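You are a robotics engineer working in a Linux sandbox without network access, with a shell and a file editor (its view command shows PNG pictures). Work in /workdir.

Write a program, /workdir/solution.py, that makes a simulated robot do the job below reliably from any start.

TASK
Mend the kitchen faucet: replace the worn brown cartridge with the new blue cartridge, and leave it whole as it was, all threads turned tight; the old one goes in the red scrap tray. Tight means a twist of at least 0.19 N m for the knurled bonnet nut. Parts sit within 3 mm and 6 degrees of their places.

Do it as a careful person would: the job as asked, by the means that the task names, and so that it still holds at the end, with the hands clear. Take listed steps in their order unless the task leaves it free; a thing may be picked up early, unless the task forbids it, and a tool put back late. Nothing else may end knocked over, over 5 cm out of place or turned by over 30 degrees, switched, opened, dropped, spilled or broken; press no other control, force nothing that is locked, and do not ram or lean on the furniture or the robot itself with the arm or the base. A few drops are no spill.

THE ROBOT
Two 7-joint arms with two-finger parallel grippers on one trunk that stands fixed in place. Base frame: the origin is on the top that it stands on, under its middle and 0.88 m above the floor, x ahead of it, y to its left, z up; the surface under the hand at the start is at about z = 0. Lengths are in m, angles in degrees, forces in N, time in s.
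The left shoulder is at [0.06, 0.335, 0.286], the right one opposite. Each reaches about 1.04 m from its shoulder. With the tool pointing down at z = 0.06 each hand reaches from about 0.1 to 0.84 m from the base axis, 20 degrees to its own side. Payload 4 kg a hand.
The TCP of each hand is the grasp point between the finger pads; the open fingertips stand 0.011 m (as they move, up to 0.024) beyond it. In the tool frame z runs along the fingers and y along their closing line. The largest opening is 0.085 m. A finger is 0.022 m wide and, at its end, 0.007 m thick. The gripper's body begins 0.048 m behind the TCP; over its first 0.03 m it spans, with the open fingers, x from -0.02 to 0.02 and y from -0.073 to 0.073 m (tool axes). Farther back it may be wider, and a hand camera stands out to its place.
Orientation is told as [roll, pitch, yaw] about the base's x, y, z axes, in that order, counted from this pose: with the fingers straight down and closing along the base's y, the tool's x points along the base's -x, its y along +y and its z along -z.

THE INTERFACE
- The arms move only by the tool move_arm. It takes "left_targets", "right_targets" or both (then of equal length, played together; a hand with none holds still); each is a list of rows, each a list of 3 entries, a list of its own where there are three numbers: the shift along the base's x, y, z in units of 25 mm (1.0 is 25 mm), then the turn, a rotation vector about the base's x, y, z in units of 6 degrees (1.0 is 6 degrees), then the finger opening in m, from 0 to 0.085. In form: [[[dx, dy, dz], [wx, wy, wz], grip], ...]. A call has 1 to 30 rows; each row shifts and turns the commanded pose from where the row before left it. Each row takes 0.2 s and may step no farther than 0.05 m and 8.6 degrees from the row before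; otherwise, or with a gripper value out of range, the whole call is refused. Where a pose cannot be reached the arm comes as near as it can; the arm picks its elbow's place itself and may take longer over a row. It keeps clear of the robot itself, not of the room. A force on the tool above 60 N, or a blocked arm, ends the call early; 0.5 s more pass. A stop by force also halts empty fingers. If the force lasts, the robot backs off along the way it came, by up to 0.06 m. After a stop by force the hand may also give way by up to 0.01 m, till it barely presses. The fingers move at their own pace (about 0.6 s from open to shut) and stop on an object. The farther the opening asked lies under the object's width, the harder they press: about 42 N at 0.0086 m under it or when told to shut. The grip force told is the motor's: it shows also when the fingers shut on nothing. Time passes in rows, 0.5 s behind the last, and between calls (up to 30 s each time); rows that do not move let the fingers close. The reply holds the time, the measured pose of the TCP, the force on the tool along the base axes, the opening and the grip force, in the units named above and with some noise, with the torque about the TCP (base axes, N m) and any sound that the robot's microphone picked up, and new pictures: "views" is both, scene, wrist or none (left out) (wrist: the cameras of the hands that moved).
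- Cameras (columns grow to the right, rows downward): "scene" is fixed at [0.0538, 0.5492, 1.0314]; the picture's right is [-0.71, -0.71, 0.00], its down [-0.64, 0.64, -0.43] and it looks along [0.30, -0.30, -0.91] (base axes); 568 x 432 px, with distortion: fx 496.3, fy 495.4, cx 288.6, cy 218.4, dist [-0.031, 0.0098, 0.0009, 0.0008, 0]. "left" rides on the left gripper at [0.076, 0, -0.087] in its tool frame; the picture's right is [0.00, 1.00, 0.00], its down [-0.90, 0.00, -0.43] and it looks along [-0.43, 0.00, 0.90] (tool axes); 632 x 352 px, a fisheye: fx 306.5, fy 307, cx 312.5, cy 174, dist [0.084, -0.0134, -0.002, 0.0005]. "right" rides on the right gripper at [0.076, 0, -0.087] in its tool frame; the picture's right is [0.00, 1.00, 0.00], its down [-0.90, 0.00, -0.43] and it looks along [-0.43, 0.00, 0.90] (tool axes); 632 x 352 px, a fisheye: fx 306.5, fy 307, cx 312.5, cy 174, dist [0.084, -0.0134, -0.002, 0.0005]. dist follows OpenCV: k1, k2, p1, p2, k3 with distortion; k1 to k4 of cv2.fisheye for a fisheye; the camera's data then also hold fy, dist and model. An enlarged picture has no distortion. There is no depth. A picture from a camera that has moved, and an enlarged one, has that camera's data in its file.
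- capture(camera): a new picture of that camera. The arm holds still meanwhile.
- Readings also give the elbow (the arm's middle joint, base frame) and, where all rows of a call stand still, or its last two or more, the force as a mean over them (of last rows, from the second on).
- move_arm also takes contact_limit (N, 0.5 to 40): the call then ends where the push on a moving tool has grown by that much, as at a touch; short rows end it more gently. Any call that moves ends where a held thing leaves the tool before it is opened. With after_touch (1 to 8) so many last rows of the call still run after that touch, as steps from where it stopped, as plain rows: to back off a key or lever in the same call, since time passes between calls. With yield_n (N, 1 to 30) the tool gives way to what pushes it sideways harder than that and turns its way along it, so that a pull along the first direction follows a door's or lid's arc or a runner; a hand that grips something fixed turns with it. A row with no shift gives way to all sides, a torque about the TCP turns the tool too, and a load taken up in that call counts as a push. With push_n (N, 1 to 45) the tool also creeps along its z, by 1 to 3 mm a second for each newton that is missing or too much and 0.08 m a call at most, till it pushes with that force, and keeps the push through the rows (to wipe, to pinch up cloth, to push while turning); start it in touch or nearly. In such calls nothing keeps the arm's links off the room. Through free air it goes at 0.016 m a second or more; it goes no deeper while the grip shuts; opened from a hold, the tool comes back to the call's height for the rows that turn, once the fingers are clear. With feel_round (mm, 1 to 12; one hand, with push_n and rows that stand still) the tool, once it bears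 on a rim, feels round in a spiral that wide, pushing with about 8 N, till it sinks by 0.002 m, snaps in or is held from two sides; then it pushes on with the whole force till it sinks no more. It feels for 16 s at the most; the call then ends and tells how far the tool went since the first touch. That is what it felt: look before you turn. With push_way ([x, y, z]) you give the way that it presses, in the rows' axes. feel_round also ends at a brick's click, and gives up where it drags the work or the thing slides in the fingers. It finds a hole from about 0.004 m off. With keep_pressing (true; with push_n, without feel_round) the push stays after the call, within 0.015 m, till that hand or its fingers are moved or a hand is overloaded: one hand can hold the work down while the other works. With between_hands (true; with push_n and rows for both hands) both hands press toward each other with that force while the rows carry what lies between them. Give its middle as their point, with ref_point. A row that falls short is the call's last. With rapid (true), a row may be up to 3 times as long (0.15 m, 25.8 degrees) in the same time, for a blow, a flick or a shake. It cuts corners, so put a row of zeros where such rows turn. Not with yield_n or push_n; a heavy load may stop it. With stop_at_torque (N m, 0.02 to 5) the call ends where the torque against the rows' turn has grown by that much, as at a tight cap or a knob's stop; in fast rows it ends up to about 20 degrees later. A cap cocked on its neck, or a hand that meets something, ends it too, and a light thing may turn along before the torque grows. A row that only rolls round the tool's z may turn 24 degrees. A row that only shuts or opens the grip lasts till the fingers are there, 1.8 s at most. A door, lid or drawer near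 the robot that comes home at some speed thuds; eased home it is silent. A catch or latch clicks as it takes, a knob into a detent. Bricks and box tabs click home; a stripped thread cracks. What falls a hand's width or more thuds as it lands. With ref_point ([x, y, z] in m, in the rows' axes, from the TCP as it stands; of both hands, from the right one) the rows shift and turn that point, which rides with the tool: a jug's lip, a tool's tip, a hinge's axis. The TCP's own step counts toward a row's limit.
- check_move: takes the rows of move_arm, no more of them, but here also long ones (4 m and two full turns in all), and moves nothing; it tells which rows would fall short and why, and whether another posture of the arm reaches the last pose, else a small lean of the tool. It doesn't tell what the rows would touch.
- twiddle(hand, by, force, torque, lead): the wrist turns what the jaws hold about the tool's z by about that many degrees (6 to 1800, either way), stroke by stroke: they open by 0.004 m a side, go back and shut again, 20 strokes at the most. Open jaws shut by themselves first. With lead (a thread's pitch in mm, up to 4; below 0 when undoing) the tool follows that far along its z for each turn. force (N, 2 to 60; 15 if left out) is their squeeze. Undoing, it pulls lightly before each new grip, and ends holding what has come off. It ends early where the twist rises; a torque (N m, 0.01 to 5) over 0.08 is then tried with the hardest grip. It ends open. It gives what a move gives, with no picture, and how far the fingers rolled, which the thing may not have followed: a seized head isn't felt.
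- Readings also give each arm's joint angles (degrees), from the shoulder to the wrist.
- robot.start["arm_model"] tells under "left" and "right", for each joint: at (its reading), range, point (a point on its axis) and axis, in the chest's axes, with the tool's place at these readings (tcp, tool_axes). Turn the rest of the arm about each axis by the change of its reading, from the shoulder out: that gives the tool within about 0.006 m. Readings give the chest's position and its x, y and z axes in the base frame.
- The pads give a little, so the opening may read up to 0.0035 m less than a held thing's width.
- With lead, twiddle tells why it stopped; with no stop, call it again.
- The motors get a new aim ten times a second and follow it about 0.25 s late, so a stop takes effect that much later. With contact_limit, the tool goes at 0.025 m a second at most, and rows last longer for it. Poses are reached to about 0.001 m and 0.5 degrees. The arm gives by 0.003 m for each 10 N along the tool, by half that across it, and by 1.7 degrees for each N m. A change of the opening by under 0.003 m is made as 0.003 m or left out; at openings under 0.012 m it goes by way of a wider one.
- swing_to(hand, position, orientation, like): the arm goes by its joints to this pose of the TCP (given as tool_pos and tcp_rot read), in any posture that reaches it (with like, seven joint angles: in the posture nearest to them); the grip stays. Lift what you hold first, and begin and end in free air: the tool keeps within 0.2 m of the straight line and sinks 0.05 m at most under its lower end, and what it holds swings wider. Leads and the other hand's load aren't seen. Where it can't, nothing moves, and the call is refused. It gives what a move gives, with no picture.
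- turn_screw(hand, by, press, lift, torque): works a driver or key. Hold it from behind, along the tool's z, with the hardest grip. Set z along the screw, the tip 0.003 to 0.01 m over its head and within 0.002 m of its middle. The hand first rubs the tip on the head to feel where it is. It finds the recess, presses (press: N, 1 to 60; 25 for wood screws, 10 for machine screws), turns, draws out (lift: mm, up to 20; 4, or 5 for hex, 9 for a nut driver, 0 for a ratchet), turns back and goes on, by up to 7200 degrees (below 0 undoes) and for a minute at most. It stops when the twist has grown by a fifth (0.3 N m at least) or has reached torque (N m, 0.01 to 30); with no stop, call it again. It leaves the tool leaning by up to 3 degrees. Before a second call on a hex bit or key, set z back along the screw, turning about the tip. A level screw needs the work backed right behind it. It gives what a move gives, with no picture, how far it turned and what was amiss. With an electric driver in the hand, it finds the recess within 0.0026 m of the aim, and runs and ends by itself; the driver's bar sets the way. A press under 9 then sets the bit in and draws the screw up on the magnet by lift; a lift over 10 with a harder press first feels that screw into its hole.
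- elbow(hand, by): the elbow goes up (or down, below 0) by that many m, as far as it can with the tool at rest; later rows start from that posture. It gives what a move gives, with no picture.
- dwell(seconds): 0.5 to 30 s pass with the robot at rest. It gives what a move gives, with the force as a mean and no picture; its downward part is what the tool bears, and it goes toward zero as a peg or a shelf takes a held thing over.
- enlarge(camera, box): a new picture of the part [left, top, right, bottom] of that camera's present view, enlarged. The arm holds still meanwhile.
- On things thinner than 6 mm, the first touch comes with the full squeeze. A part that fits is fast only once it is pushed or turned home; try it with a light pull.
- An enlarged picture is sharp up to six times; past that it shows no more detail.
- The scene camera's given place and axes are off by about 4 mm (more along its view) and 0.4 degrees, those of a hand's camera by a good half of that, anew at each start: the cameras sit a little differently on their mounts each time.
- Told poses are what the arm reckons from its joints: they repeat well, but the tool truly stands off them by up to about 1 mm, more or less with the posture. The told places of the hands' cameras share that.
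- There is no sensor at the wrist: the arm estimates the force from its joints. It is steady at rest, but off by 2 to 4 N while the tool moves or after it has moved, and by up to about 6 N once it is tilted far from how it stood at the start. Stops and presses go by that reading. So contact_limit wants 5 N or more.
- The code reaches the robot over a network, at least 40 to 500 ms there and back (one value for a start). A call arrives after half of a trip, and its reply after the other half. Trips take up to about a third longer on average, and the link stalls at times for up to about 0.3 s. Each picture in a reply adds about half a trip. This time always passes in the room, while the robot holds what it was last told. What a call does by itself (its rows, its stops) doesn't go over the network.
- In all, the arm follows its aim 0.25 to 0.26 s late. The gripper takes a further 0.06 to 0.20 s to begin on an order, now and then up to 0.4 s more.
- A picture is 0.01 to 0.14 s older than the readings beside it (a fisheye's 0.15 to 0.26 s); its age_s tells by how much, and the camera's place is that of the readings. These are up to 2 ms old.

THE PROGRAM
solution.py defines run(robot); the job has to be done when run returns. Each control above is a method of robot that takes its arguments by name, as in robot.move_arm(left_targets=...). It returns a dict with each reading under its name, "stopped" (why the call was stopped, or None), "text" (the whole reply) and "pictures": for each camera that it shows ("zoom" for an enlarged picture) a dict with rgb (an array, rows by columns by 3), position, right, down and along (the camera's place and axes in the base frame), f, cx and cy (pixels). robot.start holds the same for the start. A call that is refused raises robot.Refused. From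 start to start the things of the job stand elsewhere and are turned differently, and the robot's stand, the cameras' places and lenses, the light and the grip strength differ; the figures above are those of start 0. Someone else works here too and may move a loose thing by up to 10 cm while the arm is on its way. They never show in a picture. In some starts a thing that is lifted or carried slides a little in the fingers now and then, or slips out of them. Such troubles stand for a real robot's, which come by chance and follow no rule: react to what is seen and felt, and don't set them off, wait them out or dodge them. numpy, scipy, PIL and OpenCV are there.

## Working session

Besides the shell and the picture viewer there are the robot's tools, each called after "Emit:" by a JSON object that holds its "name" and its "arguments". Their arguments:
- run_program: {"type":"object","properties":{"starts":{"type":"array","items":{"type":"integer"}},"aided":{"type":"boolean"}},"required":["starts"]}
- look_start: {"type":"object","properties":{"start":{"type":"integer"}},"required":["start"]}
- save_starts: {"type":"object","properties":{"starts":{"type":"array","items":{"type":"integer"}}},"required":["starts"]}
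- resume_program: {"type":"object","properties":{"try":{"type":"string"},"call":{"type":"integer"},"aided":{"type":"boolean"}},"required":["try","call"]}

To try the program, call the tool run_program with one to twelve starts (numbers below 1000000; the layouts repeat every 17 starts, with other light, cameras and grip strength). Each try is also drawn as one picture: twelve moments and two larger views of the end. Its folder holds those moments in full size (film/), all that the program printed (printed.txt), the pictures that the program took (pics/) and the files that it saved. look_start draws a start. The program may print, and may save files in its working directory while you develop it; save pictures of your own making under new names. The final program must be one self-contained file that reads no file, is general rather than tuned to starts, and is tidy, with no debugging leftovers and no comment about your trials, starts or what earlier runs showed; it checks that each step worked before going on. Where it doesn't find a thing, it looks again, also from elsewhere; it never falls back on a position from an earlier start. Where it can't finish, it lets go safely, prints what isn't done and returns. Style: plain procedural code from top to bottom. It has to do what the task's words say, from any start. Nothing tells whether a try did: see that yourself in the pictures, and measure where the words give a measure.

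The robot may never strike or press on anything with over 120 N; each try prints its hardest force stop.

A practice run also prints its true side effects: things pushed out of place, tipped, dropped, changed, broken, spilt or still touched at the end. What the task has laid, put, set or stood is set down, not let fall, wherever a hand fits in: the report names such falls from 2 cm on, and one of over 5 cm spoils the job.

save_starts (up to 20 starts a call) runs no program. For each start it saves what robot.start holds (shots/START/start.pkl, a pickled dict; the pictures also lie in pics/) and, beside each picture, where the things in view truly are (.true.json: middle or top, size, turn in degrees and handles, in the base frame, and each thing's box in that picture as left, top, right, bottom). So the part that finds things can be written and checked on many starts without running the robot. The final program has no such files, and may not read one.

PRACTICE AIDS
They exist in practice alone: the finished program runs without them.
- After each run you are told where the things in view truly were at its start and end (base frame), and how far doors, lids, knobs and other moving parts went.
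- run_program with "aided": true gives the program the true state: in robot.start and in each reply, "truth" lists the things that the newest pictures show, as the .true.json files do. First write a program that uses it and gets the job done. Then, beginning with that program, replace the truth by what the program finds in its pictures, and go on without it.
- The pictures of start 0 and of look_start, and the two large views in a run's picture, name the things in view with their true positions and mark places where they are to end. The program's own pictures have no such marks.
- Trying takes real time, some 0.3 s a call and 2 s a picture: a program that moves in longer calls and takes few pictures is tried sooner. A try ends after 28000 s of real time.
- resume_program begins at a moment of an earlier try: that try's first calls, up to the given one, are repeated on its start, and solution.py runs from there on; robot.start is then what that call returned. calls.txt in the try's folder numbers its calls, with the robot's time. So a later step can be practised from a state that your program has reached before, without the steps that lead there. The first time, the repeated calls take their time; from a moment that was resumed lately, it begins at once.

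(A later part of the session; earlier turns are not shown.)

```bash
cd /workdir && cat dev/src/6_move.py dev/src/7_job.py; cat dev/trail.py; cat dev/mk.sh
```

```text
# ---------------------------------------------------------------- taking and setting down

BACK_OFF = pose(UP * 55)


def grasps(name, T):
    """Ways to grip a part at T. `inside` is the part's pose in the hand; a `straight` grasp is one to fit it by."""
    part = PARTS[name]
    first_spin = heading(T[2]) if tilt(T) > 20 and name != 'lever' else 0
    lines = [(width, pose(UP * height, first_spin + spin), 4 * i)
             for i, (width, height) in enumerate(part.bands) for spin in range(0, 360, 15)]
    lines += [(width, pose(yaw=first_spin) @ frame @ pose(yaw=flip), 20)
              for width, frame in part.flats for flip in (0, 180)]
    for width, line, cost in lines:
        if abs((T @ line)[2, 1]) < 0.3:
            for lean in range(-180, 180, 15):
                grip = line @ pose(pitch=lean) @ pose(UP * (reach(width) - 8))
                hand = T @ grip
                if tilt(hand) < 62 and reachable(hand):
                    awkward = abs(wrap(split(hand)[0] - heading(S.bench[:, 0]))) + 8 * strain(hand)
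                    yield SimpleNamespace(name=name, width=width, inside=inverse(grip), straight=cost == lean == 0,
                                          cost=cost + tilt(hand) ** 2 / 100 + awkward / 30 + 30 * abs(hand[2, 1]))


def jaws_for(grasp, T):
    """The opening with which the hand can come to a part at T for this grasp, or None."""
    hand, itself, bodies = T @ inverse(grasp.inside), [(PARTS[grasp.name].shape, T)], room(grasp.name)
    if clearance(hand, grasp.width, itself) < -0.6:
        return None
    for width in (min(grasp.width + 18, 85), grasp.width + 8):
        way = [hand @ pose(UP * back) for back in (0, 12, 30)]
        if (all(clearance(at, width, bodies) > 0.8 and clearance(at, width, itself) > 2 for at in way)
                and free_for_travel(hand @ BACK_OFF, width, bodies)):
            return width
    return None


def landings(grasp):
    """How a held part may be let go on a flat floor: (cost, its orientation, the gap under it, is it final)."""
    name, arm = grasp.name, grasp.inside[2, :3]
    toward_arm = unit(swing(UP, arm))
    slants = (0, 8) if PARTS[name].shape is CARTRIDGE else (0, 12, 24)
    ups = [(turned(toward_arm * slant)[:3, 2], 1.5 * slant, True) for slant in slants if slant <= tilt(grasp.inside)]
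    side = unit(arm * [1, 1, 0])
    if norm(arm[:2]) > 0.1 and (name != 'lever' or -0.8 < side[0] < 0.3):
        ups.append((side, 20 if name == 'old' else 150, name == 'old'))
    for up, cost, final in ups:
        lean = angle_between(up, arm)
        if lean < 68:
            T = turned(swing(up, UP))
            hand = apply(T @ inverse(grasp.inside), gripper(round(grasp.width + 8)).skin)
            gap = max(lowest(name, T) + 1 - hand[:, 2].min(), 0)
            if gap < 12:
                yield cost + lean ** 2 / 100 + 4 * gap, T, gap, final


def targets(grasp, orientation, gap):
    """Free poses to set a held part down in, the handiest first."""
    name, bodies = grasp.name, room(grasp.name)
    if name == 'old':
        frame, wish, spots = S.tray, (0, 0), lattice((-20, 0, 20), (-10, 0, 10)).reshape(-1, 3)
    else:
        frame, wish, spots = S.bench, PARTS[name].aside, SPOTS
    spots = apply(frame, spots[np.argsort(norm(spots[:, :2] - wish))])
    facing = heading(S.bench[:, 0]) - split(orientation @ inverse(grasp.inside))[0]
    turns = [pose(yaw=facing + yaw) @ orientation for yaw in sorted(range(-165, 181, 15), key=abs)]
    spots = spots[distance(other_parts(name), spots + UP * 25) > 35]
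    for spot in [*spots[:12], *spots[12::4]]:
        poses = [shifted(T, [*(spot - centre(name, T))[:2], floor_under(spot) + gap - lowest(name, T)]) for T in turns]
        for T in sorted(poses, key=lambda T: strain(T @ inverse(grasp.inside))):
            hand, points = T @ inverse(grasp.inside), apply(T, PARTS[name].skin)
            if (reachable(hand) and distance(other_parts(name), points).min() > 22
                    and distance(bodies, points).min() > -0.5
                    and clearance(hand, grasp.width + 8, bodies) > 0.5
                    and free_for_travel(shifted(hand, UP * 25), grasp.width, bodies, grasp)
                    and free_for_travel(hand @ BACK_OFF, grasp.width + 8, bodies)):
                yield T


def good_target(grasp, orientation, gap, final):
    """A pose to set a held part down in, from which it can be stood upright unless it is final; or None."""
    for T in islice(targets(grasp, orientation, gap), 0, 30, 3):
        if final or plan(grasp.name, shifted(T, -UP * gap), False, may_tumble=False):
            return T
    return None


def fitting_pose(grasp, height):
    """The hand's pose that holds a part on the faucet's axis, a height above its seat."""
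    T = shifted(seat(grasp.name), UP * height)
    if not PARTS[grasp.name].keyed:
        T = T @ pose(yaw=-split(inverse(grasp.inside))[0])
    return T @ inverse(grasp.inside)


def plan(name, T, to_fit, may_tumble=True):
    """A grasp for a part at T, its opening, and whether it serves to fit the part or to set it down; or None."""
    options = []
    for grasp in grasps(name, T):
        if to_fit and grasp.straight and reachable(fitting_pose(grasp, 0)):
            options.append((grasp.cost - 100 + abs(posture(fitting_pose(grasp, 0)).roll) / 20, grasp, None))
        options += [(grasp.cost + cost, grasp, landing) for cost, *landing in landings(grasp)
                    if may_tumble or landing[2]]
    jaws, failures = {}, {True: 0, False: 0}
    for _, grasp, landing in sorted(options, key=lambda option: option[0]):
        if landing and failures[landing[2]] > 12:
            continue
        if id(grasp) not in jaws:
            jaws[id(grasp)] = jaws_for(grasp, T)
        if jaws[id(grasp)] is None:
            continue
        if landing is None or good_target(grasp, *landing) is not None:
            return grasp, jaws[id(grasp)], landing is None
        failures[landing[2]] += 1
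    return None


def shoves(name, T):
    """Ways to push a part at T into the open with the shut fingers: where the hand begins, and its shift."""
    itself, bodies = [(PARTS[name].shape, T)], room(name)
    points, middle = apply(T, PARTS[name].skin), np.r_[centre(name, T)[:2], lowest(name, T)]
    tips = min(np.ptp(points[:, 2]) / 4, 8)
    shifts = [40 * pose(yaw=way)[:3, 0] for way in range(0, 360, 20)]
    shifts = [by for by in shifts if distance(bodies, points + UP * 3 + np.outer((0.3, 0.6, 1), by)[:, None]).min() > 0]
    shifts.sort(key=lambda by: -min(distance(bodies, middle + by + UP * 60), 55))
    for by in shifts:
        if any(jaws_for(grasp, shifted(T, by)) for grasp in grasps(name, shifted(T, by))):
            for lean, yaw in product((0, 15, -15, 30, -30), range(0, 360, 90)):
                hand = pose(middle, heading(by), roll=lean) @ pose(UP * reach(0), yaw)
                hand = shifted(hand, UP * (middle[2] + tips - apply(hand, gripper(0).skin)[:, 2].min()))
                while clearance(hand, 0, itself) < 3:
                    hand = shifted(hand, -by / 20)
                sweep = [hand @ pose(UP * 25), *(shifted(hand, by * part) for part in np.linspace(0, 1, 6))]
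                if (reachable(hand) and all(clearance(at, 0, bodies) > 1 for at in sweep)
                        and all(free_for_travel(at @ BACK_OFF, 0, bodies) for at in (hand, sweep[-1]))):
                    yield hand, by


def shove(name):
    """Push a part away from what keeps the fingers from getting round it."""
    T = S.where[name]
    hand, by = next(shoves(name, T), (None, None))
    if hand is None:
        raise Stuck(f'the {PARTS[name].title} lies where the hand cannot take it')
    fingers(0)
    travel(hand @ BACK_OFF)
    S.where[name], S.hints[name] = None, centre(name, T) + by
    if not go(hand, 5, contact_limit=8) or off_by(hand) < 4:
        go(shifted(hand_pose(), by), 5, contact_limit=10)
    go(hand_pose() @ BACK_OFF)


def come_to(grasp, width):
    """Bring the open fingers round a part, seeing to the last that it is still there."""
    name = grasp.name
    fingers(width)
    travel(S.where[name] @ inverse(grasp.inside) @ BACK_OFF)
    hand = confirm(name, S.where[name]) @ inverse(grasp.inside)
    go(hand @ pose(UP * 45))
    if go(hand, 5, contact_limit=10) and off_by(hand) > 2.5:
        S.where[name] = None
        go(hand @ BACK_OFF)
        raise Mishap('the fingers met something')
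    try:
        confirm(name, S.where[name])
    except Mishap:
        go(hand @ BACK_OFF)
        raise


def take(grasp):
    """Shut the fingers on the part between them, and lift it a little."""
    name = grasp.name
    T, S.where[name] = S.where[name], None
    S.laid.discard(name)
    S.snapped = False
    fingers(0)
    if abs(opening() - grasp.width) > 5:
        fingers(grasp.width + 18)
        go(hand_pose() @ BACK_OFF)
        raise Mishap(f'the fingers did not get the {PARTS[name].title}')
    inside = inverse(hand_pose()) @ T
    inside[1, 3] = grasp.inside[1, 3]
    if name == 'nut' and above_seat(name, T) < ENGAGED[name]:
        unscrew()
    S.held = SimpleNamespace(name=name, width=grasp.width, inside=inside)
    go(shifted(hand_pose(), UP * 20), 4)
    check_hold()


def let_go():
    """Open the fingers and draw back."""
    T, width, hand = held_pose(), S.held.width, hand_pose()
    name, S.held = S.held.name, None
    roomy = clearance(hand, width + 16, room(name)) > 0.5
    fingers(width + (16 if roomy else 8))
    go(hand @ BACK_OFF, 12)
    S.hints[name] = centre(name, T)


def release():
    """Lower the held part where it is till it stands, and let it go."""
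    go(shifted(hand_pose(), -UP * (lowest(S.held.name, held_pose()) + 5)), 5, contact_limit=6)
    let_go()


def resting_place():
    """The best pose to let the held part go in, and the gap under it."""
    for _, orientation, gap, final in sorted(landings(S.held), key=lambda landing: landing[0]):
        target = good_target(S.held, orientation, gap, final)
        if target is not None:
            return target, gap
    release()
    raise Mishap('there is no better place for the part')


def set_down():
    """Set the held part down on the mat, or the worn cartridge in the tray."""
    name = S.held.name
    for _ in range(3):
        target, gap = resting_place()
        travel(shifted(target, UP * 25) @ inverse(S.held.inside))
        if name != 'old' or find_tray([look()]) < 25:
            break
    check_hold()
    hand = target @ inverse(S.held.inside)
    go(shifted(hand, UP * 15))
    go(shifted(hand, -UP * (0 if gap else 5)), 4, contact_limit=6)
    let_go()
    S.laid.add(name)
    if tilt(target) < 3:
        confirm(name, shifted(target, -UP * gap))


# ---------------------------------------------------------------- the faucet

STROKE = 190
TWIST = 0.3
ENGAGED = {'new': 3, 'ring': 3, 'nut': 8, 'dome': 3, 'lever': 14}


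def above_seat(name, T):
    """How far above its seat a part is; infinite unless it stands on the faucet the right way."""
    off = inverse(seat(name)) @ T
    askew = PARTS[name].keyed and abs(heading(off[:, 0])) > 6
    return np.inf if askew or norm(off[:2, 3]) > 3 or tilt(off) > 5 else off[2, 3]


def roll_to(roll, height):
    """Turn the open hand round the faucet's axis to a roll of the wrist, at a height."""
    goal = pose((*S.bench[:2, 3], height), heading(S.bench[:3, 3] - SHOULDERS[S.hand]) + roll)
    play(steps_through(straight_line(hand_pose(), goal), 25), still=0)
    raise_elbow()
    settle(goal, 0.7)


def screw(by, **options):
    """Turn the hand about the vertical, following the nut's thread."""
    count = int(abs(by) / 8) + 1
    return play([np.array([0, 0, PITCH / 360, 0, 0, 1]) * by / count] * count, **options)


def unscrew():
    """Undo the nut stroke by stroke, till it follows a light pull; it is then left in the grip."""
    height = hand_pose()[2, 3]
    for stroke in range(14):
        gripping = hand_pose()
        if not go(shifted(gripping, UP * 7), 2, contact_limit=9):
            return
        go(gripping)
        fingers(62)
        roll_to(-STROKE / 2, height + min(stroke * STROKE * PITCH / 360, 4))
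        fingers(0)
        screw(STROKE, still=0)
    raise Stuck('the bonnet nut does not come off')


def twist():
    """The torque about the vertical, read at rest."""
    play([], still=4)
    return read('moment')[2]


def bears_twist():
    """Turn the nut on in small steps; tells whether it stands against the twist that counts as tight."""
    fingers(62)
    idle = twist()
    fingers(0)
    for _ in range(12):
        screw(-2, still=0)
        if twist() - idle > TWIST + 0.1:
            break
    loaded = twist()
    fingers(62)
    return loaded - twist() > TWIST


def tighten():
    """Run the nut down its thread till it has twice proved tight."""
    height = PARTS['nut'].seat + PARTS['nut'].bands[0][1] + reach(50) - 6
    fingers(62)
    travel(S.bench @ pose(UP * (height + 55)))
    go(S.bench @ pose(UP * height), 5, contact_limit=10)
    proofs = 0
    for _ in range(20):
        roll_to(STROKE / 2, height)
        fingers(44)
        proofs += screw(-STROKE, still=0, stop_at_torque=0.25) and bears_twist()
        fingers(62)
        if proofs == 2:
            break
    roll_to(0, height)
    go(hand_pose() @ BACK_OFF)
    if not proofs:
        S.where['nut'], S.hints['nut'] = None, centre('nut', seat('nut'))
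        raise Mishap('the bonnet nut does not get tight')


def press_lever():
    """Press the lever onto its stem with the shut fingers, harder and harder till it snaps home."""
    touching = S.bench @ pose(UP * (S.where['lever'][2, 3] + 28 + reach(0)))
    travel(shifted(touching, UP * 30))
    fingers(0)
    for most in (52, 55, 57):
        go(shifted(touching, -UP * 20), 4, contact_limit=8)
        play([], still=12, push_n=45)
        for _ in range(8):
            if not S.snapped and norm(np.array(read('contact_force'))) < most:
                play([(0, 0, -0.8, 0, 0, 0)], still=3)
        go(shifted(touching, UP * 30))
        if S.snapped:
            break
    fingers(70)


def held_gap():
    return held_pose()[2, 3] - PARTS[S.held.name].seat


def insert():
    """Lower the held part onto the faucet, feeling for its place if it catches, and let it go."""
    name = S.held.name
    clear = (101 if name == 'new' else 155) + MARGIN + 3 - PARTS[name].seat
    travel(fitting_pose(S.held, clear))
    for yaw in (0, 3, -3, 6, -6) if PARTS[name].keyed else (0, 0, 0):
        check_hold()
        turn = S.bench @ pose(yaw=yaw) @ inverse(S.bench)
        above = turn @ fitting_pose(S.held, clear - MARGIN)
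        go(above)
        settle(above, 0.3)
        go(turn @ fitting_pose(S.held, -5), 5, contact_limit=8)
        play([], still=5, push_n=12)
        if held_gap() > ENGAGED[name] + 1.5:
            play([], push_n=10, feel_round=3)
        if held_gap() < ENGAGED[name] + 1.5:
            if name != 'nut':
                play([], still=10, push_n=20)
            gap = held_gap()
            let_go()
            confirm(name, shifted(seat(name), UP * max(gap, 0)), ON_AXIS)
            return
        go(shifted(hand_pose(), UP * (clear - held_gap())), 8)
    raise Mishap(f'the {PARTS[name].title} does not go in')


# ---------------------------------------------------------------- the job

def shift_part(name, to_fit):
    """Take a part, and fit it, turn it over or set it down."""
    chosen = plan(name, S.where[name], to_fit)
    if chosen is None:
        S.where[name], S.hints[name] = None, centre(name, S.where[name])
        chosen = plan(name, locate(name), to_fit)
    if chosen is None:
        return shove(name)
    grasp, width, fits = chosen
    come_to(grasp, width)
    take(grasp)
    if fits:
        insert()
    else:
        set_down()


def take_off(name):
    """A step in getting a part from the faucet onto the board; tells whether it stands there."""
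    T = locate(name)
    done = tilt(T) < 5 and T[2, 3] < 21 and norm(apply(S.bench, SPOTS) - T[:3, 3]).min() < 30
    if not done:
        shift_part(name, False)
    return done


def scrap(name):
    """A step in getting a part into the tray; tells whether it has been set down there."""
    T = locate(name)
    if not in_tray(centre(name, T)) or (name not in S.laid and plan(name, T, False)):
        shift_part(name, False)
        return False
    fingers(85)
    travel(sights_of(S.tray[:3, 3])[0][0])
    find_tray([look()])
    return in_tray(centre(name, confirm(name, T)))


def put_on(name):
    """A step in getting a part onto the faucet; tells whether it is home."""
    gap = above_seat(name, locate(name))
    if gap > ENGAGED[name]:
        shift_part(name, True)
        return False
    if name == 'nut':
        tighten()
    elif name == 'lever':
        press_lever()
    else:
        return True
    if above_seat(name, confirm(name, seat(name), ON_AXIS)) < 2:
        return True
    shift_part(name, False)
    return False


def persist(step, *names):
    """Repeat a step, through any mishaps, till it tells that it is done."""
    for _ in range(16):
        try:
            if S.held:
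                set_down()
            if step(*names):
                return
        except Mishap as mishap:
            print(f'Trying anew: {mishap}.')
    raise Stuck('a step keeps going wrong')


def withdraw():
    """Let go of what is held, and take the hand clear."""
    if S.held:
        release()
    if S.tray is not None:
        fingers(opening() + 12)
        follow_route(S.bench @ OVERHEAD)


def run(robot):
    S.__dict__.update(robot=robot, reading=robot.start, tray=None, held=None, snapped=False, bumps=0,
                      where=dict.fromkeys(PARTS), hints={}, laid=set())
    steps = [('find the job board', find_bench),
             ('find the faucet', find_faucet),
             ('find the tray and the new cartridge', take_stock),
             *[(f'take off the {PARTS[name].title}', take_off, name) for name in ('lever', 'dome', 'nut', 'ring')],
             ('scrap the worn cartridge', scrap, 'old'),
             *[(f'fit the {PARTS[name].title}', put_on, name) for name in ('new', 'ring', 'nut', 'dome', 'lever')],
             ('see that the worn cartridge is still in the tray', scrap, 'old')]
    try:
        while steps:
            persist(*steps[0][1:])
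            steps.pop(0)
        print('The faucet is mended.')
    except (Stuck, robot.Refused) as trouble:
        print(f"Stopped: {trouble}. Not done: {', '.join(step[0] for step in steps)}.")
    try:
        withdraw()
    except (Mishap, Stuck, robot.Refused) as trouble:
        print(f'The hand is not clear: {trouble}.')


# ======== dev trailer
import sys, pickle, time, traceback
np.set_printoptions(precision=1, suppress=True, linewidth=200)
_NAMES=dict(lever='lever handle',dome='dome cover',nut='knurled bonnet nut',ring='pressure ring',old='worn brown cartridge',new='new blue cartridge')
_HGT=dict(lever=35,dome=49,nut=42,ring=8,old=76,new=76)
_D=SimpleNamespace(log=None,depth=0,n=0,truth={},calls=0,pics=0)
def _log(*a):
    print('%4d %6.1f'%(_D.calls,S.reading['clock']),' '*_D.depth,*a,file=_D.log,flush=True)
def _p(T):
    if T is None: return 'None'
    if getattr(S,'bench',None) is not None: T=inverse(S.bench)@T
    y,l=split(T); return '%s y%.1f t%.1f'%(T[:3,3],y,tilt(T))
def _f(x):
    if isinstance(x,np.ndarray) and x.shape==(4,4): return _p(x)
    if isinstance(x,np.ndarray) and x.shape==(3,) and getattr(S,'bench',None) is not None: return str(apply(inverse(S.bench),x))
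    if isinstance(x,(float,np.floating)): return '%.2f'%x
    if isinstance(x,SimpleNamespace): return '<%s w%s %s>'%(getattr(x,'name','view'),getattr(x,'width',''),inverse(x.inside)[:3,3] if hasattr(x,'inside') else '')
    if isinstance(x,(list,tuple)): return '('+', '.join(_f(y) for y in x[:4])+')' if len(x)<5 and not (len(x) and hasattr(x[0],'picture')) else '[%d]'%len(x)
    return getattr(x,'__name__',str(x))
def _state():
    return {k:v for k,v in S.__dict__.items() if k in('bench','tray','where','mount','hand','held','camera','hints','laid','grip','bumps')}|dict(reading={k:v for k,v in S.reading.items() if k!='pictures'})
def _dump(tag,**kw):
    _D.n+=1; pk=lambda vs:[dict(picture=v.picture,eye=v.eye,hidden=v.hidden) for v in vs]
    kw={k:(pk(v) if k.endswith('views') else v) for k,v in kw.items()}
    pickle.dump(dict(state=_state(),truth=dict(_D.truth),**kw),open('d%03d_%s.pkl'%(_D.n,tag),'wb')); _log('dump',_D.n,tag)
def _wrap(name,before=True,after=None):
    f=globals()[name]
    def g(*a,**k):
        if before: _log(name,*[_f(x) for x in a])
        _D.depth+=1; t=time.process_time()
        try: r=f(*a,**k)
        except (Mishap,Stuck) as e:
            if not getattr(e,'seen',0): e.seen=1; _log('!!',type(e).__name__,e,'| hand',_p(hand_pose()),'w%.1f'%opening(),S.reading['stopped'])
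            raise
        finally: _D.depth-=1
        if after: after(r,time.process_time()-t,*a,**k)
        return r
    g.__name__=name; globals()[name]=g
def _true(name,T):
    t=_D.truth.get(_NAMES[name])
    if not t: return ''
    if t.get('tilt',0)>5: return 'TRUE %s tilt %s'%(apply(inverse(S.bench),np.array(t['centre'])*1000),t['tilt'])
    U=pose(np.array(t['centre'])*1000,t['yaw']+90)@pose((dict(lever=33.5,old=1.7,new=1.7).get(name,0),0,-_HGT[name]/2))
    return 'err %s y%.1f'%(S.bench[:3,:3].T@(T-U)[:3,3],wrap(heading(T[:,0])-heading(U[:,0])) if PARTS[name].keyed else 0)
def _a_fit(r,t,name,guesses,views,spread,*a):
    if len(views)==1 and len(guesses)==2: return
    _log('fit',name,'%.2f'%r[1],_p(r[0]),_true(name,r[0]),'n%d v%d'%(len(guesses),len(views)))
    if len(views)==1 and len(guesses)==1 and r[1]<0.62: _dump('low_'+name,name=name,guess=guesses[0],found=r[0],views=views)
def _a_ident(r,t,name,point,views):
    _log('identified',name,'%.2f'%r[1],_p(r[0]),'%.0fs'%t); _dump('ident_'+name,name=name,point=point,found=r[0],mark=r[1],views=views)
def _a_go(r,t,T,*a,**k):
    if k: _log('go->',r,_p(hand_pose()),'aim',_p(T),'F',read('contact_force'),'held',_p(held_pose()) if S.held else '')
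def _a_play(r,t,steps,still=2,**k):
    if 'push_n' in k or 'stop_at_torque' in k or 'out of reach' in S.reading['text']:
        _log('play',k,r,_p(hand_pose()),'F',read('contact_force'),'M',read('moment'),[l[:200] for l in S.reading['text'].split('\n') if not l.startswith(('left_','right_','clock','chest','left joints','right joints'))])
def _a_travel(r,t,goal,*a): _log('at',_p(hand_pose()),'j',np.array(read('joint angles')).round(),'roll %.0f'%posture(goal).roll,'%.1fs'%t)
def _a_plan(r,t,name,T,to_fit,may_tumble=True):
    if may_tumble:
        _log('plan','%.1fs'%t,None if r is None else ('hand',_p(T@inverse(r[0].inside)),'w',r[0].width,r[1],r[2]))
        if r is None: _dump('noplan',name=name,T=T,to_fit=to_fit)
def _a_survey(r,t): _dump('survey',views=r,first_parts=getattr(S,'first_parts',None))
for _n in ('find_bench','persist','come_to','take','let_go','set_down','insert','unscrew','tighten','press_lever','inspect','withdraw','release','shove','unwind'): _wrap(_n)
_wrap('find_faucet',True,lambda r,t:_log('bench',S.bench[:2,3],'%.2f'%heading(S.bench[:,0]),'mount',S.mount[:3,3],np.round(Rotation.from_matrix(S.mount[:3,:3]).as_rotvec(degrees=True),2).tolist(),_true('lever',seat('lever'))))
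_wrap('best_fit',False,_a_fit); _wrap('identify',False,_a_ident); _wrap('go',False,_a_go); _wrap('play',False,_a_play); _wrap('travel',False,_a_travel); _wrap('plan',False,_a_plan); _wrap('survey',True,_a_survey)
_wrap('calibrate',False,lambda r,t,v,s:_log('calibrated %.2f'%support('lever',seat('lever'),v),S.mount[:3,3])); _wrap('resting_place',False,lambda r,t:_log('rest',_p(r[0]),'gap %.1f'%r[1],'%.0fs'%t)); _wrap('twist',False,lambda r,t:_log('twist',r)); _wrap('spot_bench',False,lambda r,t,v:_log('spot_bench %.2f'%r[0],r[1][:2,3],heading(r[1][:,0]))); _wrap('spot_tray',False,lambda r,t,v:_log('spot_tray %.2f'%r[0],_p(r[1])))
_wrap('check_hold',False,lambda r,t:_log('hold',S.held.inside[:3,3],'t%.1f'%tilt(S.held.inside),'w%.1f'%opening())); _wrap('confirm',False)
class _Robot:
    def __init__(s,r): s.r=r; s.start=r.start; s.Refused=r.Refused
    def __getattr__(s,n):
        def f(**k):
            r=getattr(s.r,n)(**k); _D.calls+=1
            if 'truth' in r and r.get('pictures'): _D.truth={t['name']:t for t in r['truth']}
            if 'heard' in r['text']: _log('SOUND',[l for l in r['text'].split('\n') if 'heard' in l])
            return r
        return f
_follow=follow_route
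def follow_route(goal):
    if S.held and _D.drops>0 and _D.rng.random()<_DROP.get(S.held.name,0) and norm((goal-hand_pose())[:2,3])>60:
        way=route([goal])
        if way and _D.rng.random()<0.55 and S.held.name!='ring':
            for _ in range(400):
                H=pose(way[_D.rng.integers(len(way))][:3,3]*[1,1,0]+[*_D.rng.normal(size=2)*25,_D.rng.uniform(60,120)],_D.rng.uniform(0,360),_D.rng.uniform(40,55))@pose(yaw=_D.rng.uniform(0,360))
                if free_for_travel(H,S.held.width+14,room(),S.held) and strain(H)==0 and abs(H[2,1])<0.45:
                    _D.drops-=1; _follow(H); S.reading=S.robot.move_arm(**{S.hand+'_targets':[[[0,0,0],[0,0,0],0.085]]*3})
                    _log('DROP tipped',S.held.name,_p(held_pose())); n=S.held.name; S.hints[n],S.held=below(n,centre(n,held_pose())),None; S.grip=85; raise Mishap('dropped')
        if way:
            _D.drops-=1; steps=steps_through(way,30); k=_D.rng.integers(1,len(steps)); g=S.grip
            rows=[[(np.array(s[:3])/25).tolist(),(np.array(s[3:])/6).tolist(),(g if i<k else S.held.width+14)/1000] for i,s in enumerate(steps[:k+2])]
            for i in range(0,len(rows),30): S.reading=S.robot.move_arm(**{S.hand+'_targets':rows[i:i+30]})
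            _log('DROP',S.held.name,_p(held_pose())); fingers(0)
    _follow(goal)
_run=run
def run(robot):
    _D.log=open('log.txt','w'); _D.drops=3; _D.rng=np.random.default_rng(int(robot.start['pictures']['scene']['rgb'].sum())); t=time.process_time()
    try: _run(_Robot(robot))
    except Exception: traceback.print_exc(file=_D.log); print(traceback.format_exc()[-600:])
    _log('end cpu %.0f'%(time.process_time()-t)); _D.log.close()
cd /workdir; cat dev/src/*.py dev/trail.py > solution.py; echo "_DROP=${1:-{\}}" >> solution.py; python3 -c "exec(open('solution.py').read())"; tail -1 solution.py
```

```bash
cd /workdir && grep -n "" runs/020_start208/log.txt | sed -n '95,215p' | cut -c1-220
```

```text
95:  99  244.0    rest [ 55. 240.  17.] y0.1 t0.0 gap 0.0 0s
96: 100  249.9    at [ 54.6 240.8  77. ] y-0.1 t0.2 j [ 62.  43.  19.  90. -17.  50. -26.] roll -40 0.1s
97: 101  249.9     fit dome 0.82 [ 54.6 240.7  41.7] y0.0 t0.4 err [ 0.4 -0.2  0.2] y0.0 n1 v1
98: 101  249.9     fit dome 0.82 [ 54.6 240.7  41.7] y0.0 t0.4 err [ 0.4 -0.2  0.2] y0.0 n3 v1
99: 101  249.9    hold [ -0.   -0.2 -35.3] t0.3 w56.0
100: 103  254.3    go-> True [ 54.9 240.2  52.3] y-0.1 t0.6 aim [ 54.8 240.1  47.3] y0.0 t0.3 F [-0.1, -1.7, -0.7] held [ 55.2 240.2  17. ] y0.0 t0.3
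101: 103  254.3    let_go
102: 106  258.1     fit dome 0.70 [ 54.3 240.3  16.4] y0.1 t0.2 err [ 0.4  0.4 -1.1] y0.0 n1 v1
103: 106  258.1  persist take_off nut
104: 106  258.1   plan 0.4s ('hand', '[  0.   -0.  124.4] y0.0 t0.0', 'w', 50, 68, False)
105: 106  258.1   come_to <nut w50 [ 0.   0.  34.4]> 68
106: 108  264.9    at [ -0.4   0.2 178.4] y-0.2 t0.3 j [ 46.  16.  25. 115.  -9.  51.  -6.] roll -16 0.1s
107: 109  264.9     fit nut 0.90 [ 0.3  0.2 89.7] y0.0 t0.2 err [ 0.5  0.5 -0.3] y0.0 n1 v1
108: 111  270.1    go-> False [  1.    0.5 123.6] y-0.1 t0.4 aim [  0.4   0.2 124.1] y0.0 t0.2 F [0.4, -1.3, 0.7] held 
109: 112  270.1     fit nut 0.86 [ 0.8 -0.1 89.8] y-0.0 t0.4 err [ 1.   0.2 -0.2] y0.0 n1 v1
110: 112  270.1   take <nut w50 [ 0.   0.  34.4]>
111: 113  272.7    unscrew
112: 114  274.2     go-> True [  0.8   0.1 123.6] y-0.1 t0.1 aim [  0.8   0.1 130.6] y-0.1 t0.1 F [-0.2, -0.4, 0.5] held 
113: 120  288.8     go-> True [  0.1  -0.1 124.5] y111.4 t0.2 aim [  0.1  -0.1 131.5] y111.4 t0.2 F [-0.8, -1.7, -0.7] held 
114: 128  309.3     go-> True [  0.    0.2 124.7] y111.9 t0.1 aim [  0.    0.2 131.7] y111.7 t0.1 F [1.0, -1.2, -0.3] held 
115: 134  327.0     go-> True [ -0.3   0.6 125.7] y111.6 t0.1 aim [ -0.3   0.6 132.7] y111.3 t0.1 F [1.0, 0.1, -1.0] held 
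116: 140  344.5     go-> True [ -0.2   0.2 126.9] y111.3 t0.3 aim [ -0.2   0.2 133.9] y111.5 t0.3 F [0.0, -1.2, -1.2] held 
117: 146  362.4     go-> True [ -0.2   0.5 128.1] y112.1 t0.1 aim [ -0.2   0.5 135.1] y112.0 t0.1 F [-0.4, -1.4, -1.1] held 
118: 152  380.4     go-> False [ -0.8  -0.2 134.3] y111.4 t0.0 aim [ -0.3   0.1 135.4] y111.3 t0.0 F [-1.3, -1.3, -2.9] held 
119: 154  382.9     fit nut 0.81 [ -0.9   0.7 121.2] y111.5 t0.3 err [-0.7  1.   0.2] y0.0 n1 v1
120: 154  382.9     fit nut 0.81 [ -0.9   0.7 121.2] y111.5 t0.3 err [-0.7  1.   0.2] y0.0 n3 v1
121: 154  382.9    hold [  1.2   0.  -34. ] t0.3 w49.6
122: 154  382.9   set_down
123: 154  382.9    rest [ 25. 165.  17.] y0.1 t0.0 gap 0.0 0s
124: 155  389.0    at [ 23.  164.9  76.3] y-0.2 t0.0 j [ 54.  36.  12. 104. -11.  41. -26.] roll -36 0.2s
125: 156  389.0     fit nut 0.85 [ 24.1 164.9  41.5] y-0.1 t0.4 err [ 0.4 -0.3 -0.5] y0.0 n1 v1
126: 156  389.0     fit nut 0.85 [ 24.1 164.9  41.5] y-0.1 t0.4 err [ 0.4 -0.3 -0.5] y0.0 n3 v1
127: 156  389.0    hold [  1.1  -0.  -34.8] t0.4 w49.6
128: 158  393.3    go-> True [ 24.3 164.9  51.5] y-0.1 t0.7 aim [ 23.7 164.9  46.8] y-0.0 t0.4 F [-0.6, -0.7, -1.9] held [ 25.8 165.   16.7] y0.0 t0.3
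129: 158  393.3    let_go
130: 161  396.8     fit nut 0.86 [ 25.4 165.   16.8] y0.1 t0.3 err [ 0.7 -0.  -0.2] y0.0 n1 v1
131: 161  396.8  persist take_off ring
132: 161  396.8   plan 0.3s ('hand', '[  0.   -0.  143.9] y0.0 t0.0', 'w', 36.6, 54.6, False)
133: 161  396.8   come_to <ring w36.6 [ 0.   0.  24.9]> 54.60
134: 163  402.9    at [  0.5   0.4 199.2] y-0.1 t0.1 j [ 39.  14.  16. 113.  -5.  54. -10.] roll -16 0.1s
135: 164  402.9     fit ring 0.81 [  0.2  -0.1 119.2] y-0.0 t0.0 err [0.3 0.1 0.2] y0.0 n1 v1
136: 166  407.9    go-> False [ -0.1   0.  143.6] y-0.1 t0.4 aim [  0.2  -0.1 144.1] y-0.0 t0.0 F [-0.9, -1.1, 0.5] held 
137: 167  407.9     fit ring 0.74 [  0.6   0.1 118.9] y-0.0 t0.1 err [ 0.8  0.3 -0.1] y0.0 n1 v1
138: 167  407.9   take <ring w36.6 [ 0.   0.  24.9]>
139: 170  412.9     fit ring 0.77 [ -0.   -0.2 139.3] y0.0 t0.8 err [ 1.1 -0.1  0.3] y0.0 n1 v1
140: 170  412.9     fit ring 0.55 [ -6.1  -0.2 132.3] y-0.1 t6.1 err [-4.9 -0.1 -6.7] y0.0 n3 v1
141: 170  412.9    hold [ -0.1  -0.1 -24.4] t1.0 w36.0
142: 170  412.9   set_down
143: 170  412.9    rest [-50. 165.  17.] y0.1 t0.0 gap 0.0 0s
144: 171  418.1    at [-49.5 164.9  66.3] y0.3 t1.1 j [ 59.  33.  10. 115. -11.  34. -30.] roll -41 0.1s
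145: 172  418.1     fit ring 0.81 [-49.5 164.9  42.3] y0.4 t0.3 err [1.2 0.  0.3] y0.0 n1 v1
146: 172  418.1     fit ring 0.80 [-50.5 164.9  41.1] y0.4 t1.1 err [ 0.2  0.  -0.9] y0.0 n3 v1
147: 172  418.1    hold [  0.5  -0.  -24. ] t1.1 w36.0
148: 174  422.3    go-> True [-49.4 164.1  41.4] y-0.1 t1.0 aim [-50.1 165.2  36. ] y-0.0 t1.1 F [-1.8, -2.3, 1.5] held [-49.4 164.1  17.4] y0.0 t0.3
149: 174  422.3    let_go
150: 177  426.0     fit ring 0.80 [-49.4 164.2  17.2] y0.1 t0.1 err [1.4 0.3 0.2] y0.0 n1 v1
151: 177  426.0  persist scrap old
152: 177  426.0   plan 0.4s ('hand', '[  0.   -0.  145.5] y0.0 t0.0', 'w', 24, 42, False)
153: 177  426.0   come_to <old w24 [ 0.   0.  66.5]> 42
154: 179  432.2    at [ -0.   -0.2 201.3] y-0.1 t0.1 j [ 39.  14.  16. 112.  -5.  54. -10.] roll -16 0.1s
155: 180  432.2     fit old 0.77 [-0.1 -0.1 79.1] y0.2 t0.1 err [ 0.3 -0.2  0.1] y-0.2 n1 v1
156: 182  437.2    go-> False [  0.   -0.4 145. ] y0.4 t0.3 aim [  0.   -0.1 145.6] y0.2 t0.1 F [-1.1, -0.9, 0.7] held 
157: 183  437.2     fit old 0.80 [ 0.1 -0.2 79. ] y0.1 t0.1 err [ 0.5 -0.3  0. ] y-0.2 n1 v1
158: 183  437.2   take <old w24 [ 0.   0.  66.5]>
159: 186  441.6     fit old 0.77 [-0.4 -0.4 98.8] y0.2 t0.3 err [ 0.2  0.5 -0.2] y-0.2 n1 v1
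160: 186  441.6     fit old 0.78 [-0.4 -0.4 98.8] y0.2 t0.3 err [ 0.2  0.5 -0.2] y-0.2 n3 v1
161: 186  441.6    hold [ -0.2  -0.3 -66. ] t0.3 w24.0
162: 186  441.6   set_down
163: 186  441.6    rest [  -7.4 -290.2   19. ] y-0.2 t0.0 gap 0.0 0s
164: 187  447.5    at [  -8.1 -289.9  110.3] y-0.0 t0.2 j [ -5.  27.  20. 115. -13.  41.  44.] roll 30 0.1s
165: 188  447.5    spot_tray 0.62 [  -7.4 -290.2    0. ] y-0.6 t0.0
166: 189  447.5     fit old 0.72 [  -8.5 -289.8   44.4] y-0.2 t0.6 err [0.5 0.5 0.4] y0.4 n1 v1
167: 189  447.5     fit old 0.72 [  -8.5 -289.8   44.4] y-0.1 t0.6 err [0.5 0.5 0.4] y0.5 n3 v1
168: 189  447.5    hold [ -0.2   0.  -65.9] t0.4 w24.0
169: 191  452.4    go-> True [  -7.4 -290.5   84.9] y-0.1 t0.5 aim [  -7.8 -290.3   79.9] y-0.0 t0.4 F [-0.1, -1.6, 0.4] held [  -7.  -290.3   19. ] y-0.3 t0.1
170: 191  452.4    let_go
171: 194  456.0     fit old 0.76 [  -7.9 -290.4   19.1] y-0.5 t0.3 err [0.1 0.1 0.1] y0.1 n1 v1
172: 196  461.0   at [  23.8 -290.6  220.3] y-0.0 t0.1 j [ -2.  20.  21. 100.  -8.  61.  36.] roll 27 0.0s
173: 197  461.0   spot_tray 0.84 [  -7.4 -290.2    0. ] y-0.6 t0.0
174: 198  461.0    fit old 0.78 [  -8.1 -290.2   19.3] y-0.6 t0.4 err [-0.1  0.3  0.3] y0.0 n1 v1
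175: 198  461.0  persist put_on new
176: 198  461.0   plan 0.4s ('hand', '[  36.1 -150.1   81.8] y-126.2 t0.2', 'w', 24, 42, True)
177: 198  461.0   come_to <new w24 [-0.   0.  66.5]> 42
178: 200  469.3    at [  36.  -149.6  137.3] y-126.3 t0.1 j [ 36.  28.  47. 115. -27.  49. -90.] roll -118 0.1s
179: 201  469.3     fit new 0.83 [  36.  -150.2   15.2] y173.6 t0.3 err [-0.1  0.5  0.2] y0.2 n1 v1
180: 203  474.4    go-> False [  36.  -150.4   82. ] y-126.3 t0.5 aim [  35.7 -150.4   81.8] y-126.4 t0.3 F [-0.4, -0.6, -0.3] held 
181: 204  474.4     fit new 0.81 [  35.8 -150.5   15.3] y173.5 t0.3 err [-0.3  0.2  0.3] y0.1 n1 v1
182: 204  474.4   take <new w24 [-0.   0.  66.5]>
183: 207  479.3     fit new 0.80 [  35.4 -150.8   35.4] y173.6 t0.4 err [-0.7 -0.2  0.4] y0.2 n1 v1
184: 207  479.3     fit new 0.80 [  35.4 -150.8   35.4] y173.6 t0.4 err [-0.7 -0.2  0.4] y0.2 n3 v1
185: 207  479.3    hold [  0.9   0.  -66.7] t0.2 w23.6
186: 207  479.3   insert
187: 208  487.2    at [  1.   -1.5 182.6] y60.2 t0.1 j [ 26.  15.  -0. 114.   0.  50.  45.] roll 44 0.2s
188: 209  487.2     fit new 0.78 [  1.6  -0.6 116. ] y-0.3 t0.2 err [ 0.2  0.6 -0. ] y0.3 n1 v1
189: 209  487.2     fit new 0.77 [  1.5  -0.7 115.4] y-0.3 t0.1 err [ 0.2  0.5 -0.6] y0.3 n3 v1
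190: 209  487.2    hold [  0.9   0.1 -66.6] t0.2 w23.6
191: 213  494.7    go-> True [ -0.7  -0.9 145.9] y60.7 t0.4 aim [ -0.5  -1.1 140.6] y60.5 t0.2 F [-0.4, -1.6, 0.5] held [-0.4  0.4 79.3] y0.2 t0.3
192: 214  496.5    play {'push_n': 12} False [ -0.6  -0.7 145.9] y60.7 t0.2 F [-3.3, -2.9, 12.4] M [-0.16, 0.07, 0.07] []
193: 215  499.4    play {'push_n': 20} False [ -0.4  -0.5 145.8] y60.7 t0.3 F [-4.7, -3.5, 18.9] M [-0.23, 0.1, 0.12] []
194: 215  499.4    let_go
195: 218  503.4     fit new 0.81 [-0.3  0.3 79. ] y0.4 t0.2 err [ 0.1  0.2 -0. ] y-0.0 n1 v1
196: 218  503.4  persist put_on ring
197: 218  503.4   plan 0.2s ('hand', '[-49.4 164.1  42.1] y0.1 t0.1', 'w', 36.6, 54.6, True)
198: 218  503.4   come_to <ring w36.6 [ 0.   0.  24.9]> 54.60
199: 220  509.6    at [-48.8 164.2  96.5] y-0.1 t0.4 j [ 57.  28.   7. 115.  -6.  37. -35.] roll -42 0.1s
200: 221  509.6     fit ring 0.81 [-49.3 164.2  17.4] y0.1 t0.1 err [1.5 0.3 0.4] y0.0 n1 v1
201: 223  513.3    go-> True [-48.5 164.2  78.7] y0.1 t0.3 aim [-49.4 164.1  42.3] y0.1 t0.1 F [-1.5, -3.1, 1.1] held 
202: 224  514.7    !! Mishap the fingers met something | hand [-50.2 163.7  96.9] y0.1 t0.4 w54.5 None
203: 225  516.2   survey
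204: 228  524.8    at [ -30.1 -250.1  310.1] y0.1 t9.9 j [ 15.  -1.  35. 108.  -5.  65.  33.] roll 32 0.2s
205: 231  531.1    at [-30.    0.1 309.8] y-0.3 t10.3 j [ 33.  -4.   2. 111.   4.  64. -22.] roll -23 0.1s
206: 234  537.3    at [-29.7 250.1 310.3] y0.1 t9.8 j [ 57.  18.  -9.  86.  11.  71. -58.] roll -56 0.1s
207: 236  542.4    at [-30.1 150.2 310.3] y-90.1 t9.9 j [  60.   17.    8.   86.    5.   84. -132.] roll -135 0.1s
208: 240  552.5    at [ -31.  -120.4  310.2] y90.0 t10.0 j [ 13.   2.  17. 105. -11.  76. 108.] roll 106 0.2s
209: 241  552.5   dump 5 survey
210: 241  552.5   inspect ring [-26. 220.  32.]
211: 242  558.5    at [ 29.7 219.6 219.6] y-0.1 t0.1 j [ 60.  28.  14.  86.  -7.  66. -34.] roll -41 0.1s
212: 245  564.2    at [-48.8 180.8 220.4] y60.1 t29.7 j [ 28.   5. -17. 129. -31.  23.  53.] roll 55 0.1s
213: 248  569.6    at [-49.9 271.  219.7] y114.9 t0.2 j [ 50.  27. -18.  89.   9.  65.  56.] roll 63 0.1s
214: 249  569.6     fit ring 0.26 [-50.6 217.1  40.2] y-170.2 t89.7 err [ 0.2 53.3 23.2] y0.0 n2 v3
215: 249  569.6     fit ring 0.26 [-50.6 217.2  40.2] y-170.2 t89.6 err [ 0.2 53.3 23.2] y0.0 n7 v3
```

```bash
cd /workdir && tail -32 runs/020_start206/log.txt | cut -c1-200; ls runs/020_start206/; cat dev/show.py; cat dev/mc.py; cat dev/flow.py
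```

```text
 145  347.1    dump 3 ident_nut
 145  347.1   survey
 148  359.9    at [ -30.1 -250.   310. ] y-0.2 t9.8 j [ 33.  -1. -15. 108.   7.  66. -44.] roll 46 0.1s
 150  364.5    at [-30.1   0.3 310. ] y-0.3 t10.2 j [ 16. -13.  18. 117.   3.  65.   8.] roll -13 0.1s
 153  370.4    at [-30.1 249.6 309.9] y0.1 t9.6 j [ -4.  12.  54.  98. -19.  72.  69.] roll -57 0.1s
 155  375.3    at [-30.1 150.3 309.8] y-89.9 t10.4 j [ -9.  10.  34.  97. -12.  83. 142.] roll -134 0.1s
 159  385.2    at [ -29.8 -119.6  309.3] y90.3 t10.1 j [  22.   -0.   -8.  108.    9.   77. -117.] roll 118 0.2s
 160  385.2   dump 4 survey
 160  385.2   inspect nut [ 98. 216.  32.]
 162  393.9    at [ 74.8 166.9 221.4] y-115.1 t0.2 j [-27.  22.  -3.  96.   1.  62. 144.] roll -145 0.2s
 164  399.4    at [ 32.3 216.4 219.8] y0.0 t0.2 j [-16.  21.  23.  98. -10.  62.  49.] roll -38 0.1s
 167  407.2    at [ 75.3 266.5 219.4] y115.0 t0.0 j [-25.  29.  14.  85.  -7.  67. -68.] roll 75 0.1s
 168  407.2     fit nut 0.62 [ 38.1 219.9  40.5] y-5.1 t90.1 TRUE [ 58.5 218.7  42. ] tilt 90 n4 v3
 168  407.2     fit nut 0.61 [ 38.1 219.9  40.5] y-5.1 t90.1 TRUE [ 58.5 218.7  42. ] tilt 90 n7 v3
 168  407.2    identified nut 0.61 [ 38.1 219.9  40.5] y-5.1 t90.1 4s
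 168  407.2    dump 5 ident_nut
 168  407.2   plan 0.5s None
 168  407.2   dump 6 noplan
 169  413.2   inspect nut [ 69.1 217.2  40.5]
 171  423.4    at [ 31.4 135.7 300.8] y-114.9 t0.4 j [-44.  12. -25.  95.   5.  73. 139.] roll -144 0.4s
 173  428.8    at [ 39.9 217.1 220. ] y0.0 t0.5 j [-35.  22.  -4.  96.   1.  62.  38.] roll -38 0.1s
 175  434.3    at [ 49.  262.6 220.1] y114.7 t0.4 j [-20.  27.  24.  90. -12.  66. -62.] roll 73 0.1s
 176  434.3     fit nut 0.68 [ 79.2 216.8  40.7] y174.8 t89.8 TRUE [ 58.5 218.7  42. ] tilt 90 n5 v3
 176  434.3     fit nut 0.68 [ 79.2 216.9  40.8] y174.8 t89.6 TRUE [ 58.5 218.7  42. ] tilt 90 n7 v3
 176  434.3    identified nut 0.68 [ 79.2 216.9  40.8] y174.8 t89.6 4s
 176  434.3    dump 7 ident_nut
 176  434.3   plan 0.4s None
 176  434.3   dump 8 noplan
 176  434.3   shove nut
 176  434.3    !! Stuck the bonnet nut lies where the hand cannot take it | hand [ 49.  262.6 220.1] y114.7 t0.4 w85.3 None
 176  434.3  withdraw
 178  445.3  end cpu 36
calls.txt
d001_survey.pkl
d002_ident_new.pkl
d003_ident_nut.pkl
d004_survey.pkl
d005_ident_nut.pkl
d006_noplan.pkl
d007_ident_nut.pkl
d008_noplan.pkl
film
film.png
log.txt
pics
printed.txt
solution.py
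exec(open('/workdir/dev/off.py').read())
def restore(f):
    d=load(f); S.__dict__.update(d['state']); vs=[]
    for v in d.get('views',[]):
        w=make_view(v['picture'],hidden=v['hidden']); w.eye=v['eye']; vs.append(w)
    return d,vs
if __name__=='__main__':
    ims=[]
    for f in sys.argv[1:]:
        d,vs=restore(f)
        for v in vs: ims.append(draw(v,[(d['name'],d['found'])]) if 'found' in d else v.picture['rgb'][:,:,::-1])
    h=360; ims=[cv2.resize(i,(int(i.shape[1]*h/i.shape[0]),h),interpolation=cv2.INTER_AREA) for i in ims]
    w=max(i.shape[1] for i in ims); ims=[np.pad(i,((0,0),(0,w-i.shape[1]),(0,0))) for i in ims]
    c=3 if w<450 else 2
    while len(ims)%c: ims.append(0*ims[0])
    cv2.imwrite('/workdir/pics/show.png',np.vstack([np.hstack(ims[i:i+c]) for i in range(0,len(ims),c)]))
exec(open('/workdir/dev/off.py').read())
import json
rng=np.random.default_rng(int(sys.argv[1])); N=int(sys.argv[2]); V=len(sys.argv)>3
K=SimpleNamespace(T=None,roll=0,stats=None)
def put(T):
    K.roll+=wrap(posture(T).roll-K.roll); K.T=T
    r=Rotation.from_matrix((T@pose(yaw=180))[:3,:3]).as_euler('xyz',degrees=True)
    w=max(S.grip,K.w or 0)
    S.reading={S.hand+'_tool_pos':T[:3,3]/1000,S.hand+'_tcp_rot':r,S.hand+'_width':w/1000,S.hand+'_joint angles':[0]*6+[K.roll*SENSE[S.hand]],S.hand+'_elbow':[0,0,9],'stopped':None}
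class R:
    def move_arm(s,**k):
        for sh,tu,g in k[S.hand+'_targets']:
            T=turned(np.array(tu)*6)@K.T; T[:3,3]=K.T[:3,3]+np.array(sh)*25; put(T); a=posture(T)
            K.stats.append((abs(K.roll),a.span,a.bend,-a.droop,T[2,3]))
        return S.reading
def confirm(name,T,*a): S.where[name]=T; return T
_take=take; look=lambda *a:0; find_tray=lambda v:0
def take(g): K.w=g.width; K.first=True; _take(g)
def check_hold():
    if K.first: S.held.inside=nudge(rng.normal(size=6)*(1.2,0,1.2,.3,1.5,.5))@S.held.inside
    K.first=False
_let=let_go
def let_go():
    n=S.held.name; T=held_pose(); K.w=None; _let()
    ups=[UP]+([unit(r) for r in PARTS[n].rests] if n=='lever' else [unit(T[2,:3]*[1,1,0]),-UP])
    up=max(ups,key=lambda u:u@T[2,:3]); U=turned(swing(T[:3,:3]@up,UP))@T; U[:3,3]=T[:3,3]
    S.where[n]=shifted(U,UP*(floor_under(centre(n,U))-lowest(n,U))); K.out.append('>t%.0f(h%.0f)'%(tilt(U),tilt(hand_pose())))
def insert():
    n=S.held.name; travel(fitting_pose(S.held,80)); S.held=None; K.w=None; S.where[n]=seat(n); K.out.append('fit')
order=['lever','dome','nut','ring','old']
for it in ([int(a) for a in sys.argv[3:]] or range(N)):
    rng=np.random.default_rng([int(sys.argv[1]),it]); i=rng.integers(17); th={}
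    for f in glob.glob(f'/workdir/shots/{i}/pics/*.true.json'):
        for t in json.load(open(f))['things']: th[t['name']]=t
    B=tpose('dome',th.values()); B[2,3]=0; K.w=None; K.stats=[(0,0,0,0,0)]; K.out=[]
    S.__dict__.update(robot=R(),bench=B,tray=B@pose((*TRAY_PLACE,0)),hand='left' if B[1,3]>0 else 'right',held=None,grip=85,bumps=0,hints={},laid=set(),snapped=False)
    name=rng.choice(list(PARTS)); k=order.index(name) if name!='new' else 5
    S.where={n:(B@pose((*(TRAY_PLACE if n=='old' else PARTS[n].aside),17)) if j<k else seat(n)) for j,n in enumerate(order)}; S.where['new']=tpose('new',th.values()); S.where[name]=None
    while 1:
        end=np.array(TRAY_PLACE if name=='old' else PARTS[name].aside); p=apply(B,np.r_[end*rng.random()+rng.normal(size=2)*45,0])
        ups=[UP,*PARTS[name].rests] if name!='ring' else [UP]; up=ups[rng.integers(len(ups))]
        T=pose(yaw=rng.uniform(0,360))@turned(swing(up,UP))
        if name!='lever': T=T@pose(yaw=rng.uniform(0,360))
        T=shifted(T,[*(p-centre(name,T))[:2],floor_under(p)-lowest(name,T)])
        if distance(room(name),apply(T,PARTS[name].skin)).min()>-0.5 and can_rest(name,T): break
    S.where[name]=T; K.roll=0; put(B@pose((0,0,250))); t0=time.time(); res='LOOP'; fit=name!='old' and rng.random()<0.5 or name=='new'
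    for step in range(6):
        U=S.where[name]
        if U is not None and ((in_tray(centre(name,U)) and name in S.laid) if name=='old' else above_seat(name,U)<1 if fit else tilt(U)<5 and name in S.laid): res='ok'; break
        try:
            if S.held: set_down(); continue
            c=plan(name,U,fit)
            if c is None:
                K.out.append('<shove>')
                try: shove(name)
                except Stuck: res='NOPLAN'; break
                U=shifted(U,S.hints[name]-centre(name,U)); S.where[name]=U; K.out.append(str(apply(inverse(B),centre(name,U)).round())); continue
            come_to(*c[:2]); K.out.append('(h%.0f)'%tilt(hand_pose())); take(c[0]); insert() if c[2] else set_down()
        except Mishap as e: K.out.append('!'+str(e)[:22])
    if res!='ok': pickle.dump(dict(state={k:v for k,v in S.__dict__.items() if k!='robot'},name=name,T=U,to_fit=fit),open('/tmp/mc_%s_%d.pkl'%(sys.argv[1],it),'wb'))
    print(it,res,'L%d'%i,name,apply(inverse(B),centre(name,T)).round(),'t%.0f'%tilt(T),''.join(K.out),np.max(K.stats,0).round().astype(int),'%.0fs'%(time.time()-t0),flush=True)
import sys; A=sys.argv[1:]; sys.argv=['',0,0]
exec(open('/workdir/dev/mc.py').read())
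exec(compile(open('/workdir/dev/src/7_job.py').read(),'job','exec'))
R.swing_to=lambda s,**k:S.reading
calibrate=lambda v,s:None; spot_bench=lambda v:(1,S.bench); twist=lambda:0; bears_twist=lambda:True
_screw=screw; screw=lambda *a,**k:_screw(*a,**k) or True
def let_go():
    n=S.held.name; T=held_pose(); K.w=None; _let(); S.where[n]=shifted(T,UP*5)
for i in [int(a) for a in A]:
    th={}; st=load(f'/workdir/shots/{i}/start.pkl')
    for f in glob.glob(f'/workdir/shots/{i}/pics/*.true.json'):
        for t in json.load(open(f))['things']: th[t['name']]=t
    B=tpose('dome',th.values()); B[2,3]=0; K.w=None; K.stats=[(0,0,0,0,0)]; K.out=[]
    S.__dict__.update(robot=R(),bench=B,tray=B@pose((*TRAY_PLACE,0)),hand='left' if B[1,3]>0 else 'right',held=None,grip=85,bumps=0,hints={},laid=set(),snapped=False,reading=st)
    S.camera=inverse(hand_pose())@make_view(st['pictures'][S.hand]).eye; S.where={n:seat(n) for n in PARTS}; S.where['new']=tpose('new',th.values())
    K.roll=0; put(hand_pose()); go(shifted(hand_pose(),-max(apply(inverse(B),hand_pose()[:3,3])[0],0)*B[:3,0]))
    _r=read; read=lambda w:[0,0,99] if w=='contact_force' else S.reading[f'{S.hand}_{w}']
    find_faucet(); survey(); look_round(centre('new',S.where['new'])); bad=[]
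    for s in [*[(take_off,n) for n in order[:4]],(scrap,'old'),*[(put_on,n) for n in ('new','ring','nut','dome','lever')],(scrap,'old')]: persist(*s); unwind()
    withdraw()
    for k in range(30):
        p=np.r_[rng.uniform(-220,200),rng.uniform(-450,450),25]
        try: look_round(apply(B,p))
        except Mishap as e: bad.append('%s%s'%(p[:2].round(),str(e)[4:10]))
    print(i,np.max(K.stats,0).round(),'sh',apply(inverse(B),SHOULDERS[S.hand])[:2].round(),*bad,flush=True)
```

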